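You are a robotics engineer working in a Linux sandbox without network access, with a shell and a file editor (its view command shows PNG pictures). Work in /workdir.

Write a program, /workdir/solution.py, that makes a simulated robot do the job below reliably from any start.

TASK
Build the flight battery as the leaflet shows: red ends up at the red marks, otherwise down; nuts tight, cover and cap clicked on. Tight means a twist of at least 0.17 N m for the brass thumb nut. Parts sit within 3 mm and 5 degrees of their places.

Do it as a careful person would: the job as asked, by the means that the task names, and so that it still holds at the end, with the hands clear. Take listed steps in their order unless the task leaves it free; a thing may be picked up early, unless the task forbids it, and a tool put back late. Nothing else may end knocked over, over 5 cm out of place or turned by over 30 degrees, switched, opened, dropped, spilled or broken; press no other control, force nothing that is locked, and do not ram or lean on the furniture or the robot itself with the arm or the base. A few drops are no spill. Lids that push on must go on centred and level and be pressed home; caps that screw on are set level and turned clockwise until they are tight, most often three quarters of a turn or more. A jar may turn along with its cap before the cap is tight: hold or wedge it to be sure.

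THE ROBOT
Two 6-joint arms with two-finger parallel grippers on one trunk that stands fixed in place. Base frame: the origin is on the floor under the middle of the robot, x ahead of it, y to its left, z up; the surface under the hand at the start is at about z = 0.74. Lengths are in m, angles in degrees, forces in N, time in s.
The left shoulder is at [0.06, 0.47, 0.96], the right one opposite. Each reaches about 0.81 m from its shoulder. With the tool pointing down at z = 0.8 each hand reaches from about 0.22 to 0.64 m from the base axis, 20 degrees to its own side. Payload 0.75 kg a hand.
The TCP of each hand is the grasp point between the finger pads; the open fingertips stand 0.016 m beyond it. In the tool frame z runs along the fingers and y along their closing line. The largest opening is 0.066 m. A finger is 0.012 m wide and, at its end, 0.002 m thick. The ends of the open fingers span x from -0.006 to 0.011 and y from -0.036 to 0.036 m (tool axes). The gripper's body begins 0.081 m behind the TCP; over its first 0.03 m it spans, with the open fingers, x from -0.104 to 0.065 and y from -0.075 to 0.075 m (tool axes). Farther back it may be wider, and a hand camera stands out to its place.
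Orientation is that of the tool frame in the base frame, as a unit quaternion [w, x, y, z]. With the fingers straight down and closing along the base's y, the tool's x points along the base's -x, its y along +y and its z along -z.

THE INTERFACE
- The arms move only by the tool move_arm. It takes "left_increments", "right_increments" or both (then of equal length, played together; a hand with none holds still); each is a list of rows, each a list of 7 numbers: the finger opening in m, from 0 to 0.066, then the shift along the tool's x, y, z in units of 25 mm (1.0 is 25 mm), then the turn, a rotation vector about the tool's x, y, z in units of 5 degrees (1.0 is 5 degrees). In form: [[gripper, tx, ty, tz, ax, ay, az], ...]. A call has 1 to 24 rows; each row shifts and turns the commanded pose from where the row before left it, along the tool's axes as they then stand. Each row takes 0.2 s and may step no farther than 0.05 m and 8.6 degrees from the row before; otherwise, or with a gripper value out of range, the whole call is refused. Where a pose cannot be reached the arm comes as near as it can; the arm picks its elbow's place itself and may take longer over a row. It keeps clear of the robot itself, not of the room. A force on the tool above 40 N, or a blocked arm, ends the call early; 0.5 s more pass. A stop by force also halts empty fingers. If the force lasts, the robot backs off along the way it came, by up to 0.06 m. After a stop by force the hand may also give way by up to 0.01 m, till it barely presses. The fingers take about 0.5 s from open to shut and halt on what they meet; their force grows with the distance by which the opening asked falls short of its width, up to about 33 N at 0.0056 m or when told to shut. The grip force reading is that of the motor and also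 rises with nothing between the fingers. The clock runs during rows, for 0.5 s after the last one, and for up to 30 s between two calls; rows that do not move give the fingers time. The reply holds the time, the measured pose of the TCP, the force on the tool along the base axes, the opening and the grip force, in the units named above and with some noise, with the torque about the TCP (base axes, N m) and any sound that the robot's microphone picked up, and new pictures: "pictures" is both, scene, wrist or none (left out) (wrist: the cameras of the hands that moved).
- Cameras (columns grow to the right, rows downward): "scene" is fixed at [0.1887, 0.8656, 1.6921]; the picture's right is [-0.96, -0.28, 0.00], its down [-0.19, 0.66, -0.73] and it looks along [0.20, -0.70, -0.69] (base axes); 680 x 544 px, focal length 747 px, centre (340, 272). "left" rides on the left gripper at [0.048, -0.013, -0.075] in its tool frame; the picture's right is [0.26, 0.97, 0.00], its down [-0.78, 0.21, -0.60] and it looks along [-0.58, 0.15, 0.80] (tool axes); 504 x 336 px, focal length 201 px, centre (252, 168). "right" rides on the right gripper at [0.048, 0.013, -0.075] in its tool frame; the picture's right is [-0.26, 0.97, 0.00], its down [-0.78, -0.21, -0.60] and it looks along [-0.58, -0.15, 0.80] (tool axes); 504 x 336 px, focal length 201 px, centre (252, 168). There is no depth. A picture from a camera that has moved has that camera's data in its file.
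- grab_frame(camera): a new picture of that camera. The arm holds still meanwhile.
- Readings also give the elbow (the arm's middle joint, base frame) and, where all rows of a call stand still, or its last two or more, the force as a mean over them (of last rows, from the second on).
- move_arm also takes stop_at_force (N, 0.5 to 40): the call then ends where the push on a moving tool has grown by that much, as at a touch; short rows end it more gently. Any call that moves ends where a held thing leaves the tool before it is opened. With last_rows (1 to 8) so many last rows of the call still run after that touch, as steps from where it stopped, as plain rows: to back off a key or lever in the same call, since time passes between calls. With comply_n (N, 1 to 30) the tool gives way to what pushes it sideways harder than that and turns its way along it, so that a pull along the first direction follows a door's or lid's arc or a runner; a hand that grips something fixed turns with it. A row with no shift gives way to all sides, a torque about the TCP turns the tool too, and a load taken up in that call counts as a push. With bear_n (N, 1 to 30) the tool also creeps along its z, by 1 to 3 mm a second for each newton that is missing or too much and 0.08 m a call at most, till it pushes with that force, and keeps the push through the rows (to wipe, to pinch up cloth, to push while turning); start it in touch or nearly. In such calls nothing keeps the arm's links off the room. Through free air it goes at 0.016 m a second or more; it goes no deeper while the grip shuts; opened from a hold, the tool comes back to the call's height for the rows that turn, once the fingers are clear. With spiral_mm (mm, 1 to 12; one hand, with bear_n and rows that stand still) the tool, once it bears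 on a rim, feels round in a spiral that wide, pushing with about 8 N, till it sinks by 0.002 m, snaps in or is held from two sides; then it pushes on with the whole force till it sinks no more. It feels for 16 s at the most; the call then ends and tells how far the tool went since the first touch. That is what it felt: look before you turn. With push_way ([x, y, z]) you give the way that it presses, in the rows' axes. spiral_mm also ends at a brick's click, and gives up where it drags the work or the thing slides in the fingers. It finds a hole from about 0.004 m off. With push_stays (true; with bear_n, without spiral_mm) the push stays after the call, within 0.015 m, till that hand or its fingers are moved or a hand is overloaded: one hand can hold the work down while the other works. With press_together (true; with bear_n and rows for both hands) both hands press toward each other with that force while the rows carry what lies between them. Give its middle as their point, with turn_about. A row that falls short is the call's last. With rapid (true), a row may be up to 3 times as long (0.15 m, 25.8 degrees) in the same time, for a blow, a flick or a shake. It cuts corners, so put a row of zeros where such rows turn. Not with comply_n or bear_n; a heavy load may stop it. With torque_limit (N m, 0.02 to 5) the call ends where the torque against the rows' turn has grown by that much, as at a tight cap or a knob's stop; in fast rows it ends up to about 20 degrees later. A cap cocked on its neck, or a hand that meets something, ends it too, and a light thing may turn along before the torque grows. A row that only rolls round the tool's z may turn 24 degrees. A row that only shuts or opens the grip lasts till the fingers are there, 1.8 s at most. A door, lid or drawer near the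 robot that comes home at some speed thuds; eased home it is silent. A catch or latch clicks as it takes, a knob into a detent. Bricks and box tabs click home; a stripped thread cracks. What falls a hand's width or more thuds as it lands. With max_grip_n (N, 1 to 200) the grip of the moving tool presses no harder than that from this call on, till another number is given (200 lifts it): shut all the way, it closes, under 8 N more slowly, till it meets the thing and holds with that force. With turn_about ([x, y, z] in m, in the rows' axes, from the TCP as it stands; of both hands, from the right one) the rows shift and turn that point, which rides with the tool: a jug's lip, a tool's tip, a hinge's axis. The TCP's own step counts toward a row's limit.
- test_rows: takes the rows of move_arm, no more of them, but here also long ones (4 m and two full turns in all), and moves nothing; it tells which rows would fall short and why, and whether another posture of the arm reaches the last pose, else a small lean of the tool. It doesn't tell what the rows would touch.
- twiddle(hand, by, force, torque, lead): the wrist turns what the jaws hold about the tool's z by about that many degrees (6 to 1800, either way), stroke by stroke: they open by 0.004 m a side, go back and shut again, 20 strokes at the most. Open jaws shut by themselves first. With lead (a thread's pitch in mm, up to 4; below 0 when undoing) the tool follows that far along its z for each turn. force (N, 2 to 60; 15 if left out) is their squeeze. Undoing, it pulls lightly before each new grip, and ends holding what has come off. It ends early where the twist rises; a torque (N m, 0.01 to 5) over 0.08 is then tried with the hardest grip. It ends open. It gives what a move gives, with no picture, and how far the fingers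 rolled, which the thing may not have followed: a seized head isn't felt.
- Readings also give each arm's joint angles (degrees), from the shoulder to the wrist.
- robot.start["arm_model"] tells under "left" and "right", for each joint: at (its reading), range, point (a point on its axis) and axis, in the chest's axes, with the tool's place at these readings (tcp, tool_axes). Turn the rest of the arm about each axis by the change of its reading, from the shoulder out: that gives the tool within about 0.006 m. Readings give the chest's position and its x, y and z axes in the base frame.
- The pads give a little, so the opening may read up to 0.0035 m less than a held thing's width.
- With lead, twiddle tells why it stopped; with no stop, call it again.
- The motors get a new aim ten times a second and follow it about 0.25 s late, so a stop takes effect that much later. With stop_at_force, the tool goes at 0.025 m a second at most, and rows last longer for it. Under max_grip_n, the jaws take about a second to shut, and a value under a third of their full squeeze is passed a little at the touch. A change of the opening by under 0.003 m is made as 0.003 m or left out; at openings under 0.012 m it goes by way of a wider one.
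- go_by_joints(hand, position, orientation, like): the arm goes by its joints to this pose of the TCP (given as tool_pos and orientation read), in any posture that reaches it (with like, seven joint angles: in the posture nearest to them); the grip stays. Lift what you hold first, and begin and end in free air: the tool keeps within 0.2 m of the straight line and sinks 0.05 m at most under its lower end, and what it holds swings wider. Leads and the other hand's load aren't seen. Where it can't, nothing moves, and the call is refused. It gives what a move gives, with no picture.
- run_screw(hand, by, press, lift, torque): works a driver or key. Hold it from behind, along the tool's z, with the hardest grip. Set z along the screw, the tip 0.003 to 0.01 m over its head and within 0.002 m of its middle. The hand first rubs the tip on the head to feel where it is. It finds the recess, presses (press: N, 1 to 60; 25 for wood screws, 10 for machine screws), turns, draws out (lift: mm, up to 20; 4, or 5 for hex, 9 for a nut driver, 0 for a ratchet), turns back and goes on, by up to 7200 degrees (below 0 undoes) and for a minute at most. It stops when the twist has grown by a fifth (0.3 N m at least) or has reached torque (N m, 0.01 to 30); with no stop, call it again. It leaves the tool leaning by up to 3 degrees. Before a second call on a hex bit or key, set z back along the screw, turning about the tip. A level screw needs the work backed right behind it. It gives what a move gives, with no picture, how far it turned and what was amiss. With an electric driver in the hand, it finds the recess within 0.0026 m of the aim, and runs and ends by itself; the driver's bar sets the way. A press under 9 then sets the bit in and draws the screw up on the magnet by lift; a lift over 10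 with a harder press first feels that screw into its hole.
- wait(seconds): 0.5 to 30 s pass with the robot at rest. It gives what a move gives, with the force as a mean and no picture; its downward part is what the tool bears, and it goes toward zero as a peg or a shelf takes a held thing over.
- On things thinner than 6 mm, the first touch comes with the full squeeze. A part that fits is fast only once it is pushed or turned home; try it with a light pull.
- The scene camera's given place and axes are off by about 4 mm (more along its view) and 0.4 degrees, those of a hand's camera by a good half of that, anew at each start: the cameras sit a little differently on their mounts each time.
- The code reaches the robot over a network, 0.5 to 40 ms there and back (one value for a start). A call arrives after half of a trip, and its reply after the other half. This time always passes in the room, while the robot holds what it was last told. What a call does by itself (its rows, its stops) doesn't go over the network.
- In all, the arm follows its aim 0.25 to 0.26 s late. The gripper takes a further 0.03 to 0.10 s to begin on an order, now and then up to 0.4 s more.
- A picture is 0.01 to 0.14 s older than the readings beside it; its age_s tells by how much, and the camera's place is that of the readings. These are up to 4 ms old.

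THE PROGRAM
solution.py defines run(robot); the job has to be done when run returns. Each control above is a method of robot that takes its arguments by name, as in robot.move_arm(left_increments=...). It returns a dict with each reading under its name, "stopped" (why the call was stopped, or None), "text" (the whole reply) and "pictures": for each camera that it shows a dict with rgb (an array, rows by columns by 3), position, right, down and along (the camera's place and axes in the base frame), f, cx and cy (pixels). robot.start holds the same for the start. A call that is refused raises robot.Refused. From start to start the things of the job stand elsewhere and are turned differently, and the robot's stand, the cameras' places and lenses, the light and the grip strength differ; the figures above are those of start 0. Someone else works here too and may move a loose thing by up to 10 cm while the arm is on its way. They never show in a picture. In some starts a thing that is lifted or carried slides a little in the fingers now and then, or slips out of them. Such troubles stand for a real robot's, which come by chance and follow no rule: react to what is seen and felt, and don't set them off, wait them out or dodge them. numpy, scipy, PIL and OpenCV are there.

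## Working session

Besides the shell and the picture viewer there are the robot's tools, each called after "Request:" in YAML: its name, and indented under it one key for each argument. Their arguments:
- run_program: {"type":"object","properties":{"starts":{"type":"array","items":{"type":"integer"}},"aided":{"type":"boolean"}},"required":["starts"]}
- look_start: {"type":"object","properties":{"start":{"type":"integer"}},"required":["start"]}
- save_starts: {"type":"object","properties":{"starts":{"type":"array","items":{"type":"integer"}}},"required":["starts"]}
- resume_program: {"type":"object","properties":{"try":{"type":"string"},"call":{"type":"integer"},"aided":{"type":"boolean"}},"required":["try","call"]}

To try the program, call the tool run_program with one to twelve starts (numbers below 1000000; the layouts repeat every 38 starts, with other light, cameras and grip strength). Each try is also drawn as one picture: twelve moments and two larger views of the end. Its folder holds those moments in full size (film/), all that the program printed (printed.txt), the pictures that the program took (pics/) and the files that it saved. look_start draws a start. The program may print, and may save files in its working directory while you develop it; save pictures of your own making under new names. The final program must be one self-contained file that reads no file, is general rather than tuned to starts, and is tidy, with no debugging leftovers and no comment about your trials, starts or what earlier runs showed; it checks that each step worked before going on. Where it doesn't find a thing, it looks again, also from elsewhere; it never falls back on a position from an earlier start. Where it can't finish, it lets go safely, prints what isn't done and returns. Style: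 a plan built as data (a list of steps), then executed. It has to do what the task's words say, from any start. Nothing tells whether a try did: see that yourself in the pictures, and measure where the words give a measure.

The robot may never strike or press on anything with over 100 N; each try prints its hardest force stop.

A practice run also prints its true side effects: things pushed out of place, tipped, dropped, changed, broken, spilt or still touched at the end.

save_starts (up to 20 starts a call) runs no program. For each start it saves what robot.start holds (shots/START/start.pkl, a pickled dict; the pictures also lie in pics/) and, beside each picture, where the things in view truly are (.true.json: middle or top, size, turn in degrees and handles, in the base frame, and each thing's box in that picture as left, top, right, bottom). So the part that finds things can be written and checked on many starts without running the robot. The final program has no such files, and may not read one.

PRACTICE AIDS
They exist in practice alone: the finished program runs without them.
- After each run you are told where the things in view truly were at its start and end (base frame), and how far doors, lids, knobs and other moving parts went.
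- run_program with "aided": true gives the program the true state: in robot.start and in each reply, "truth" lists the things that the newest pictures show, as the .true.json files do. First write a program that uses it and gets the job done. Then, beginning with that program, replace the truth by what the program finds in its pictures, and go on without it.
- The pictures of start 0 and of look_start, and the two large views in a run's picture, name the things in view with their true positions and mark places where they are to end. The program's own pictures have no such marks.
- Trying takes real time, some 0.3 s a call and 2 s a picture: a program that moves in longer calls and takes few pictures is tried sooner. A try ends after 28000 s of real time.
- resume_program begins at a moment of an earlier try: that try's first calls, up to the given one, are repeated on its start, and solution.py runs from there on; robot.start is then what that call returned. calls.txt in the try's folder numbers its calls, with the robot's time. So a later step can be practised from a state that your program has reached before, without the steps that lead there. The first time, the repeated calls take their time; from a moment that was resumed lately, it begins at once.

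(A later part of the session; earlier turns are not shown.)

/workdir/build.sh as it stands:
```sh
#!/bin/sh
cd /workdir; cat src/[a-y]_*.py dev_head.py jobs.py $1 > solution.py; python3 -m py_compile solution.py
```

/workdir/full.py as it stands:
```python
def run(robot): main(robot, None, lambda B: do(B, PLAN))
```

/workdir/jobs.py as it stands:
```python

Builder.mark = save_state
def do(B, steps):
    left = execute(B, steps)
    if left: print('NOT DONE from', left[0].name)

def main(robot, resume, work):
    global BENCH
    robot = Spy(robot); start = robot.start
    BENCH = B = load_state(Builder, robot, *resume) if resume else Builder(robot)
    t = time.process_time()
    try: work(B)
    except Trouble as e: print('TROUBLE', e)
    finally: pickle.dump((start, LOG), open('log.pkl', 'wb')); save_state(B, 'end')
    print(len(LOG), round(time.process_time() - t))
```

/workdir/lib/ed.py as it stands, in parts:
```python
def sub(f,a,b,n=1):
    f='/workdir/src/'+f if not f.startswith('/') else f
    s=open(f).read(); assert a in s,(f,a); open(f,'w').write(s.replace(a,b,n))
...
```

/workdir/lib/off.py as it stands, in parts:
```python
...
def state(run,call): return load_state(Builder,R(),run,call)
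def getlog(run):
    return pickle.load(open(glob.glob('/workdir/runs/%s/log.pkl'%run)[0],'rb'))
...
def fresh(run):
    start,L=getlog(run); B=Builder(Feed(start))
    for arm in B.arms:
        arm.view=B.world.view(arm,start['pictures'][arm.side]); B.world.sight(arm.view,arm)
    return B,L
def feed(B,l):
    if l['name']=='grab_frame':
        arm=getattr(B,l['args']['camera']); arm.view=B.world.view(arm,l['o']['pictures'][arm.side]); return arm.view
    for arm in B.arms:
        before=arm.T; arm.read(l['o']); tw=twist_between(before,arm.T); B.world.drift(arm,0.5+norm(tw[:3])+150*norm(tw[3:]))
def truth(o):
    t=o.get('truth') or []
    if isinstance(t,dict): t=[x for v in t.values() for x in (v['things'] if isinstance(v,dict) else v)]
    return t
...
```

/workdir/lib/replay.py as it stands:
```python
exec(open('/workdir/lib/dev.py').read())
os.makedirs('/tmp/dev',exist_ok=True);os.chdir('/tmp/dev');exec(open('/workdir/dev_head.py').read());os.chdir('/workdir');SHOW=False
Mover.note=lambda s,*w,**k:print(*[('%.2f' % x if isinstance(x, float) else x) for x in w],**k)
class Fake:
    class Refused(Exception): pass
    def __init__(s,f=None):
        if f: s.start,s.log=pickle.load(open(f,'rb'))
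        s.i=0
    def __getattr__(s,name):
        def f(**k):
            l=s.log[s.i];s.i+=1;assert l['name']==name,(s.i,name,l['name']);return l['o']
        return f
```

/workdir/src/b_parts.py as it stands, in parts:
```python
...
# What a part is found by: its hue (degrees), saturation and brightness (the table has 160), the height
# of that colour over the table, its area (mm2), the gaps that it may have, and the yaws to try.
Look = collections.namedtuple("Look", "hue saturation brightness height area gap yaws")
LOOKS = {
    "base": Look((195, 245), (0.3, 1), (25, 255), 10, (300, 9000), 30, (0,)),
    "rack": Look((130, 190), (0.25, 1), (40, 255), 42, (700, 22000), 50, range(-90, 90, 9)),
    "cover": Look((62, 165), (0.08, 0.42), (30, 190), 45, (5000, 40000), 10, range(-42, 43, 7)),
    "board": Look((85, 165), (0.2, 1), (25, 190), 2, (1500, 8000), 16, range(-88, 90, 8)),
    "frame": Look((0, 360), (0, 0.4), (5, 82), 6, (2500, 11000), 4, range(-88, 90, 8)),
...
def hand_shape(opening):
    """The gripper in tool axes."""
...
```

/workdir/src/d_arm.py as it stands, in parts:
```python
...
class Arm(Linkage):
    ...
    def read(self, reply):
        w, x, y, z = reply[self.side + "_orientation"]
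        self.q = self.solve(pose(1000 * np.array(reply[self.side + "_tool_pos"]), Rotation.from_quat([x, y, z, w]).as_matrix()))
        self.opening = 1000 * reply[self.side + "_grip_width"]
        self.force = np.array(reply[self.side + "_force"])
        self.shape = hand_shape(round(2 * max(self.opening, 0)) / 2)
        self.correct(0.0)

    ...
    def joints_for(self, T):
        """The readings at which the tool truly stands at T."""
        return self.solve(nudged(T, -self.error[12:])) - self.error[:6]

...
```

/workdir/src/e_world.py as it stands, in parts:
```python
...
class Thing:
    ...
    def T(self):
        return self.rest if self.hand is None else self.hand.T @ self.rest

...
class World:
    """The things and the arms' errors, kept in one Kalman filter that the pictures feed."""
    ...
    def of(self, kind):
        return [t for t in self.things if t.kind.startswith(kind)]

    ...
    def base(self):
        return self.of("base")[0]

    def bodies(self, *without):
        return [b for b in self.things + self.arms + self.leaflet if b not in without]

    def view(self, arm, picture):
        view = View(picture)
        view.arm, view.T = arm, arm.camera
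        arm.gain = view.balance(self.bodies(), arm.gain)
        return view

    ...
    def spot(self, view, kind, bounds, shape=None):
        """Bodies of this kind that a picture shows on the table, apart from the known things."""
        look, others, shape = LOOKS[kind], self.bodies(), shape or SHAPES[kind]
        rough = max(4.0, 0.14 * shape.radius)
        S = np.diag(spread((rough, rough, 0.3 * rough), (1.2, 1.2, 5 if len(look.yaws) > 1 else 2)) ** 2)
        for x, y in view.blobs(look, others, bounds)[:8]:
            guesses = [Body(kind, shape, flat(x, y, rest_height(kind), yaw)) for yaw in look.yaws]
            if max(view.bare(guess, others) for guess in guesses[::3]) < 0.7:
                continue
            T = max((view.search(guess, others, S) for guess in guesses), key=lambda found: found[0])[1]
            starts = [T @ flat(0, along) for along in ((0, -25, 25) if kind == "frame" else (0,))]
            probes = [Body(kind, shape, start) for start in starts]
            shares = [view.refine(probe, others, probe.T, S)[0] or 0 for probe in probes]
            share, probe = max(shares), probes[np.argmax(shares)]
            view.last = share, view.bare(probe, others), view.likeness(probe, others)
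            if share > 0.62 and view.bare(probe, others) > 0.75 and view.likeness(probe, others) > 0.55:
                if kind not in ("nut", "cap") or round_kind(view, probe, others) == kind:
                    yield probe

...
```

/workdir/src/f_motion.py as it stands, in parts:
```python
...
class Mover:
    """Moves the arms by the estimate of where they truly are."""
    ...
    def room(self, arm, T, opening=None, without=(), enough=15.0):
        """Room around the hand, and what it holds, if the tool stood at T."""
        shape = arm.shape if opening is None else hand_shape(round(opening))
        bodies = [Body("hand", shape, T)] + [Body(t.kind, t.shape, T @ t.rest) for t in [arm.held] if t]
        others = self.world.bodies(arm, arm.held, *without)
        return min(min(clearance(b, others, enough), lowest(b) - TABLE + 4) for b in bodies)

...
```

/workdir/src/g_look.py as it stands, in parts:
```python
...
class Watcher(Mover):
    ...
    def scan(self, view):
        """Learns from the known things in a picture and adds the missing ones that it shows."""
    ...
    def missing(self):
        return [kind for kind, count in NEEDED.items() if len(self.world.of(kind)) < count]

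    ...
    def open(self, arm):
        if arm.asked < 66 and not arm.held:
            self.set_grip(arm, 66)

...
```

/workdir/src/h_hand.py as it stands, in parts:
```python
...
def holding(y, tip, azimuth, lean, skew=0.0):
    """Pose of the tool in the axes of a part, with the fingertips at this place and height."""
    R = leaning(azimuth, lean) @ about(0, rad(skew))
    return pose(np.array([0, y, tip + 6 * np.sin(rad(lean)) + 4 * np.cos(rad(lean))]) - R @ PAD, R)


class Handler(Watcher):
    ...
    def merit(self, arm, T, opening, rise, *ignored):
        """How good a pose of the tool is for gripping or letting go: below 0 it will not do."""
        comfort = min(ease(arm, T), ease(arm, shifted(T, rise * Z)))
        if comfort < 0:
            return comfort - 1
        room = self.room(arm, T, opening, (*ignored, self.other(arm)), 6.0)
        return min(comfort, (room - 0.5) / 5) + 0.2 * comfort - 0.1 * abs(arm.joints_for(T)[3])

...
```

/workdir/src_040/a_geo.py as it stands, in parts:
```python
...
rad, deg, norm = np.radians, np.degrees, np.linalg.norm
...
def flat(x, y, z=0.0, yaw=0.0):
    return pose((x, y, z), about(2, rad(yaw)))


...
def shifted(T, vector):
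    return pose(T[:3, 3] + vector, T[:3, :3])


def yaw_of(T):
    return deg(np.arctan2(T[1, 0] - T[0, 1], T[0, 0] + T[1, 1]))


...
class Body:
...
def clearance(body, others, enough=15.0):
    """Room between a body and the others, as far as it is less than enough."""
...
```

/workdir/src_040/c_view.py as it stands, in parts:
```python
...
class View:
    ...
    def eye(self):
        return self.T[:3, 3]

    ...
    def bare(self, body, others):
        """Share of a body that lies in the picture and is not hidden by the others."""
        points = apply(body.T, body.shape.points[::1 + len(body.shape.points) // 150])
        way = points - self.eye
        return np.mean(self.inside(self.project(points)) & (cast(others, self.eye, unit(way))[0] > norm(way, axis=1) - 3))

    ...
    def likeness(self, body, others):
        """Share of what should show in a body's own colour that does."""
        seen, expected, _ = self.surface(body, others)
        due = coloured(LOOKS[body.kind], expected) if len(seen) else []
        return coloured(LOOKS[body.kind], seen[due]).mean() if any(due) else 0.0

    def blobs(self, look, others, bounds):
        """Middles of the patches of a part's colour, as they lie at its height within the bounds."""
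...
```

```bash
cd /workdir && cat > t.py <<'E'
exec(open('/workdir/lib/off.py').read())
Mover.note=lambda *a,**k:None
def at(run,name):
    c=[int(l.split()[0]) for l in open('runs/%s/notes.txt'%run) if l.strip().endswith('STATE '+name)][0]
    return state(run,c)
for st in (9,12):
    B=at('040_start%d'%st,'tightening the right nut'); th=B.world.of('cover')[0]; arm=B.right
    print(th.T[:3,3],yaw_of(th.T),deg(arm.error[:6]))
    for y,tip in ((-20,58),(-20,45),(-45,58)):
      for lean in (35,40,45,50,55,59):
        G=holding(y,tip,90,lean); tg=B.world.base.T@flat(0,0,37)
        print(y,tip,lean,'take %.2f put %.2f own %.0f'%(B.merit(arm,th.T@G,66,35,th),B.merit(arm,tg@G,65,80,th),clearance(Body('hand',hand_shape(66),th.T@G),[th])),deg(arm.joints_for(th.T@G)).round(),deg(arm.joints_for(shifted(tg@G,80*Z))).round(), round(B.room(arm,th.T@G,66,[th,B.left])))
_spot=World.spot
def spot(self,view,kind,bounds,shape=None):
    if kind=='rack':
        look,others=LOOKS[kind],self.bodies()
        bl=view.blobs(look,others,bounds); view.last=None; r=[]
        for b in bl:
            g=[Body(kind,shape,flat(*b,740,yaw)) for yaw in look.yaws]
            r.append((b.round(),round(max(view.bare(x,others) for x in g[::3]),2)))
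        o=list(_spot(self,view,kind,bounds,shape))
        if r: print('   ',n+1,view.eye.round(),r,view.last and np.round(view.last,2),len(o))
        return o
    return _spot(self,view,kind,bounds,shape)
World.spot=spot
for st in (5,6,9,14):
    B,L=fresh('040_start%d'%st); print(st)
    for n,l in enumerate(L[:45]):
        v=feed(B,l)
        if v is not None: B.scan(v)
E
python3 t.py
```

```text
[ 639.27 -237.62  739.95] 7.1785817887401215 [ 0.35 -0.1   0.26 -1.71  0.49 -0.5 ]
-20 58 35 take -1.77 put -1.77 own 4 [  9.  73.  19.  37.  87. -89.] [ 30.  65.  11.  31.  84. -57.] 15
-20 58 40 take -1.56 put 0.16 own 4 [  7.  73.  20.  42.  86. -92.] [ 29.  58.  28.  37.  74. -64.] 15
-20 58 45 take -1.64 put 0.68 own 3 [  6.  74.  21.  47.  87. -94.] [ 28.  54.  37.  43.  69. -70.] 15
-20 58 50 take -1.79 put 0.73 own 4 [  5.  76.  19.  52.  87. -95.] [ 26.  52.  43.  50.  65. -76.] 15
-20 58 55 take -2.03 put 0.73 own 4 [  4.  79.  16.  57.  89. -96.] [ 25.  51.  48.  57.  63. -82.] 15
-20 58 59 take -2.30 put 0.69 own 4 [  3.  83.  11.  60.  91. -95.] [ 25.  51.  51.  63.  62. -87.] 15
-20 45 35 take -1.60 put -1.77 own 4 [  9.  74.  20.  37.  85. -90.] [ 30.  66.  11.  31.  83. -57.] 15
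-20 45 40 take -1.65 put 0.35 own 4 [  7.  74.  21.  42.  85. -92.] [ 29.  57.  31.  37.  72. -65.] 15
-20 45 45 take -1.76 put 0.58 own 4 [  6.  76.  20.  47.  86. -94.] [ 28.  54.  39.  44.  67. -72.] 15
-20 45 50 take -1.93 put 0.62 own 4 [  5.  78.  18.  52.  87. -96.] [ 26.  53.  45.  51.  64. -78.] 15
-20 45 55 take -2.30 put 0.61 own 4 [  4.  83.  11.  57.  90. -95.] [ 25.  52.  49.  58.  62. -84.] 15
-20 45 59 take -2.39 put 0.56 own 4 [  3.  84.  11.  60.  90. -96.] [ 25.  52.  52.  64.  61. -89.] 15
-45 58 35 take -1.77 put 0.34 own 4 [  6.  73.  20.  37.  88. -91.] [ 28.  55.  31.  33.  77. -64.] 15
-45 58 40 take -1.59 put 0.83 own 4 [  5.  74.  20.  42.  88. -93.] [ 27.  52.  39.  38.  71. -69.] 15
-45 58 45 take -1.73 put 0.99 own 4 [  4.  75.  18.  47.  89. -95.] [ 25.  50.  45.  45.  67. -74.] 15
-45 58 50 take -1.99 put 1.00 own 4 [  2.  79.  14.  51.  91. -95.] [ 24.  49.  50.  51.  65. -80.] 15
-45 58 55 take -2.21 put 0.97 own 4 [  1.  82.  11.  56.  92. -95.] [ 23.  48.  54.  58.  63. -86.] 15
-45 58 59 take -2.30 put 0.92 own 4 [  1.  83.  11.  60.  93. -96.] [ 22.  48.  56.  64.  62. -91.] 15
[ 646.06 -243.01  739.97] 2.6671442656861717 [ 0.12 -0.14  0.1   1.   -0.89 -2.91]
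-20 58 35 take -1.21 put -1.76 own 4 [  8.  69.  28.  34.  82. -86.] [ 31.  65.  11.  28.  86. -54.] 15
-20 58 40 take -1.21 put -1.76 own 4 [  7.  69.  30.  39.  82. -89.] [ 30.  66.  11.  33.  83. -56.] 15
-20 58 45 take -1.25 put 0.32 own 3 [  6.  69.  31.  45.  81. -92.] [ 28.  57.  31.  40.  73. -65.] 15
-20 58 50 take -1.34 put 0.54 own 3 [  4.  70.  31.  50.  82. -95.] [ 27.  55.  38.  46.  68. -72.] 15
-20 58 55 take -1.45 put 0.56 own 4 [  3.  72.  31.  55.  83. -97.] [ 26.  53.  44.  53.  65. -78.] 15
-20 58 59 take -1.57 put 0.53 own 3 [  3.  73.  30.  59.  84. -99.] [ 25.  53.  47.  59.  64. -83.] 15
-20 45 35 take -1.29 put -1.76 own 4 [  8.  70.  28.  34.  81. -87.] [ 31.  66.  11.  29.  85. -55.] 15
-20 45 40 take -1.30 put -1.13 own 4 [  7.  70.  30.  40.  81. -90.] [ 30.  62.  21.  34.  78. -60.] 15
-20 45 45 take -1.36 put 0.37 own 4 [  6.  71.  31.  45.  81. -93.] [ 28.  57.  33.  40.  71. -67.] 15
-20 45 50 take -1.45 put 0.44 own 4 [  4.  72.  31.  50.  81. -96.] [ 27.  55.  40.  47.  67. -73.] 15
-20 45 55 take -1.58 put 0.44 own 4 [  3.  74.  30.  55.  82. -98.] [ 26.  54.  45.  54.  64. -80.] 15
-20 45 59 take -1.72 put 0.41 own 4 [  3.  75.  29.  59.  84. -99.] [ 25.  54.  48.  60.  63. -85.] 15
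-45 58 35 take -1.11 put -1.17 own 3 [  6.  67.  30.  34.  83. -89.] [ 29.  60.  21.  29.  83. -59.] 15
-45 58 40 take -1.15 put 0.49 own 3 [  5.  68.  31.  39.  82. -91.] [ 27.  55.  33.  35.  75. -65.] 15
-45 58 45 take -1.22 put 0.81 own 3 [  3.  69.  32.  44.  83. -94.] [ 26.  52.  41.  41.  71. -70.] 15
-45 58 50 take -1.32 put 0.84 own 3 [  2.  70.  32.  49.  84. -97.] [ 25.  51.  46.  48.  68. -76.] 15
-45 58 55 take -1.46 put 0.82 own 3 [  1.  72.  31.  54.  85. -99.] [ 24.  50.  50.  55.  66. -82.] 15
-45 58 59 take -1.60 put 0.77 own 3 [   0.   74.   30.   58.   86. -100.] [ 23.  50.  53.  60.  65. -87.] 15
5
    5 [ 421. -113.  973.] [(array([456., 179.], dtype=float32), np.float64(0.58))] None 0
    11 [338. 176. 979.] [(array([521., 228.], dtype=float32), np.float64(0.88)), (array([467., 363.], dtype=float32), np.float64(0.66))] [0.96 0.63 0.7 ] 0
    15 [539. 206. 974.] [(array([640., 320.], dtype=float32), np.float64(0.99))] [0.1  0.99 0.29] 0
    29 [547. 348. 975.] [(array([538., 214.], dtype=float32), np.float64(0.88))] [0.83 0.71 0.34] 0
    36 [297. 180. 980.] [(array([523., 226.], dtype=float32), np.float64(0.89))] [0.97 0.63 0.65] 0
    42 [590. 257. 956.] [(array([723., 364.], dtype=float32), np.float64(0.92))] [0.06 0.64 0.71] 0
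    44 [509.  97. 971.] [(array([521., 249.], dtype=float32), np.float64(0.69)), (array([756., 351.], dtype=float32), np.float64(0.76))] [0.03 0.5  0.52] 0
6
    5 [ 424. -111.  977.] [(array([422., 121.], dtype=float32), np.float64(0.63))] None 0
    13 [ 388. -232.  971.] [(array([ 517., -243.], dtype=float32), np.float64(1.0))] [0.17 0.84 0.14] 0
    15 [343. 119. 973.] [(array([494., 353.], dtype=float32), np.float64(0.66)), (array([420., 111.], dtype=float32), np.float64(0.91))] [0.74 0.86 0.42] 0
    17 [496. 202. 972.] [(array([635., 360.], dtype=float32), np.float64(1.0))] [0.03 0.89 0.39] 0
    23 [552. 282. 971.] [(array([411., 187.], dtype=float32), np.float64(0.39))] None 0
    28 [341.  -8. 970.] [(array([365., 148.], dtype=float32), np.float64(0.52)), (array([447.,  72.], dtype=float32), np.float64(0.86))] [0.52 0.73 0.48] 0
    32 [300. 178. 974.] [(array([421., 121.], dtype=float32), np.float64(0.91))] [0.83 0.71 0.64] 0
    34 [517. 100. 965.] [(array([747., 350.], dtype=float32), np.float64(0.82))] [0.06 0.55 0.64] 0
    36 [573. 265. 966.] [(array([650., 365.], dtype=float32), np.float64(0.93))] [0.07 0.79 0.77] 0
9
    5 [ 419. -112.  971.] [(array([426., 156.], dtype=float32), np.float64(0.73))] [0.75 0.49 0.67] 0
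    13 [ 337. -233.  977.] [(array([ 508., -231.], dtype=float32), np.float64(0.99))] [0.07 0.82 0.02] 0
    15 [339. 175. 976.] [(array([396., 174.], dtype=float32), np.float64(0.92)), (array([465., 360.], dtype=float32), np.float64(0.67))] [0.81 0.81 0.49] 0
    17 [538. 203. 976.] [(array([637., 363.], dtype=float32), np.float64(0.99))] [0.06 0.89 0.3 ] 0
    21 [345. -89. 975.] [(array([455., 146.], dtype=float32), np.float64(0.69))] None 0
    36 [297. 179. 978.] [(array([398., 177.], dtype=float32), np.float64(1.0)), (array([451., 363.], dtype=float32), np.float64(0.61))] [0.83 0.95 0.54] 0
    38 [514. 102. 969.] [(array([750., 355.], dtype=float32), np.float64(0.79))] [0.07 0.52 0.62] 0
    40 [568. 266. 970.] [(array([647., 370.], dtype=float32), np.float64(0.91))] [0.05 0.84 0.28] 0
    42 [342. -38. 978.] [(array([436., 123.], dtype=float32), np.float64(0.53))] None 0
14
    5 [ 424. -114.  974.] [(array([408., 125.], dtype=float32), np.float64(0.56))] None 0
    11 [342. 176. 975.] [(array([392., 113.], dtype=float32), np.float64(0.88)), (array([469., 364.], dtype=float32), np.float64(0.72))] [0.08 0.68 0.81] 0
    15 [538. 202. 973.] [(array([637., 365.], dtype=float32), np.float64(1.0))] [0.03 0.93 0.3 ] 0
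    17 [293. -69. 973.] [(array([434.,  51.], dtype=float32), np.float64(0.79))] [0.31 0.62 0.17] 0
    22 [476. 171. 979.] [(array([400.,  87.], dtype=float32), np.float64(0.84))] [0.54 0.79 0.44] 0
    32 [295. 182. 977.] [(array([398., 126.], dtype=float32), np.float64(0.91)), (array([452., 364.], dtype=float32), np.float64(0.64))] [0.84 0.73 0.51] 0
    35 [ 411. -165.  974.] [(array([424., 125.], dtype=float32), np.float64(0.86))] [0.91 0.54 0.59] 0
    40 [509.  99. 967.] [(array([752., 357.], dtype=float32), np.float64(0.79))] [0.07 0.49 0.61] 0
```

```bash
cd /workdir && python3 - <<'E'
exec(open('lib/ed.py').read())
sub('b_parts.py','''# of that colour over the table, its area (mm2), the gaps that it may have, and the yaws to try.
Look = collections.namedtuple("Look", "hue saturation brightness height area gap yaws")''','''# of that colour over the table, its area (mm2), the gaps that it may have, the yaws to try, and the
# least shares of its body and of its colour that have to show.
Look = collections.namedtuple("Look", "hue saturation brightness height area gap yaws bare likeness", defaults=(0.75, 0.55))''')
sub('b_parts.py','50, range(-90, 90, 9))','50, range(-90, 90, 9), 0.5, 0.35)')
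sub('e_world.py','for guess in guesses[::3]) < 0.7:','for guess in guesses[::3]) < look.bare - 0.05:')
sub('e_world.py','if share > 0.62 and view.bare(probe, others) > 0.75 and view.likeness(probe, others) > 0.55:','if share > 0.62 and view.bare(probe, others) > look.bare and view.likeness(probe, others) > look.likeness:')
E
cat > t.py <<'E'
exec(open('/workdir/lib/off.py').read())
Mover.note=lambda *a,**k:None
for st in range(3,15):
    B,L=fresh('040_start%d'%st); first=None
    tr=truth(L[-1]['o'])
    for n,l in enumerate(L[:45]):
        v=feed(B,l)
        if v is not None:
            B.scan(v)
            if first is None and B.world.of('rack'): first=n+1
            if not B.missing(): break
    print(st,first,n,B.missing(),[(t.T[:2,3].round(),round(yaw_of(t.T))) for t in B.world.of('frame')+B.world.of('rack')],np.round(1000*np.mean([t['centre'] for t in truth(getlog('040_start%d'%st)[0]) if t['name']=='round cell'],0)))
E
python3 t.py
```

```text
3 16 26 [] [(array([602., 265.]), -15), (array([428., 202.]), 11)] [430. 204. 781.]
4 20 24 [] [(array([641., 257.]), -2), (array([415., 161.]), -29)] [410. 163. 781.]
5 11 33 [] [(array([669., 211.]), 0), (array([521., 246.]), -17)] [516. 252. 781.]
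6 15 24 [] [(array([637., 193.]), 0), (array([412., 120.]), 31)] [411. 124. 781.]
7 15 20 [] [(array([646., 176.]), -11), (array([404.,  86.]), 15)] [399.  86. 781.]
8 11 24 [] [(array([581., 200.]), 16), (array([406.,  86.]), -32)] [413.  86. 781.]
9 15 18 [] [(array([603., 194.]), -9), (array([389., 183.]), 34)] [388. 185. 781.]
10 12 44 ['cap'] [(array([606., 174.]), -2), (array([483., 239.]), -20)] [480. 243. 781.]
11 11 27 [] [(array([591., 262.]), -30), (array([416., 197.]), -2)] [416. 195. 781.]
12 5 44 ['cap'] [(array([654., 230.]), 15), (array([402., 200.]), 39)] [406. 196. 781.]
13 5 22 [] [(array([598., 274.]), 35), (array([462., 170.]), -4)] [464. 170. 781.]
14 11 18 [] [(array([533., 191.]), 21), (array([394., 116.]), 9)] [394. 117. 781.]
```

```bash
cd /workdir && ./build.sh full.py; for s in 3 6 9 10 12 13; do grep -h "turned" runs/040_start$s/notes.txt | grep -v " None " | cut -c1-150 | sed "s/^/$s: /"; done; grep -h HEARD runs/040_*/notes.txt | cut -d' ' -f3-8 | sort | uniq -c
```

```text
3: 990 turned -82.57 22.40 stopped in row 14 (left hand): the torque grew by the amount asked; the commanded pose is now the measured one [0.1, 0.12, -0.
3: 1021 turned -17.13 0.00 stopped in row 17 (right hand): the held thing left the tool; the commanded pose is now the measured one [0.03, 0.01, -0.14] [
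3: 1026 turned 40.38 0.00 stopped in row 9 (right hand): the held thing left the tool; the commanded pose is now the measured one [0.12, -0.06, 0.01] [ 0
3: 1030 turned 75.85 22.40 stopped in row 4 (right hand): the torque grew by the amount asked; the commanded pose is now the measured one [0.0, -0.09, -0
3: 1035 turned 50.32 0.00 stopped in row 7 (right hand): the held thing left the tool; the commanded pose is now the measured one [-0.08, 0.03, -0.01] [ 
3: 1040 turned 42.94 0.00 stopped in row 8 (right hand): the held thing left the tool; the commanded pose is now the measured one [0.09, -0.06, -0.05] [ 
6: 856 turned -38.39 22.20 stopped in row 7 (left hand): the torque grew by the amount asked; the commanded pose is now the measured one [-0.1, -0.16, 0.
6: 897 turned 44.39 22.60 stopped in row 10 (right hand): the torque grew by the amount asked; the commanded pose is now the measured one [-0.03, -0.17, 
9: 877 turned -67.19 22.40 stopped in row 11 (left hand): the torque grew by the amount asked; the commanded pose is now the measured one [0.05, 0.2, -0.
10: 878 turned -74.80 22.20 stopped in row 13 (left hand): the torque grew by the amount asked; the commanded pose is now the measured one [0.09, 0.13, -0
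10: 883 turned -40.56 22.50 stopped in row 7 (left hand): the torque grew by the amount asked; the commanded pose is now the measured one [-0.11, -0.03, -
10: 904 turned 31.60 22.50 stopped in row 10 (right hand): the torque grew by the amount asked; the commanded pose is now the measured one [-0.3, 0.17, 0.
12: 849 turned 34.64 22.50 stopped in row 9 (right hand): the torque grew by the amount asked; the commanded pose is now the measured one [-0.06, -0.1, -0
12: 859 turned -14.52 0.00 stopped in row 17 (right hand): the held thing left the tool; the commanded pose is now the measured one [0.1, -0.01, 0.03] [0.
13: 786 turned -71.20 22.20 stopped in row 12 (left hand): the torque grew by the amount asked; the commanded pose is now the measured one [0.05, 0.14, -0
13: 791 turned -87.22 22.20 stopped in row 15 (left hand): the torque grew by the amount asked; the commanded pose is now the measured one [-0.02, -0.06, 
      2 None stopped in row 10 (right
      1 None stopped in row 11 (left
      1 None stopped in row 12 (left
      1 None stopped in row 13 (left
      1 None stopped in row 14 (left
      1 None stopped in row 15 (left
      2 None stopped in row 17 (right
      1 None stopped in row 4 (right
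      2 None stopped in row 7 (left
      1 None stopped in row 7 (right
      1 None stopped in row 8 (right
      2 None stopped in row 9 (right
     10 snap None
```

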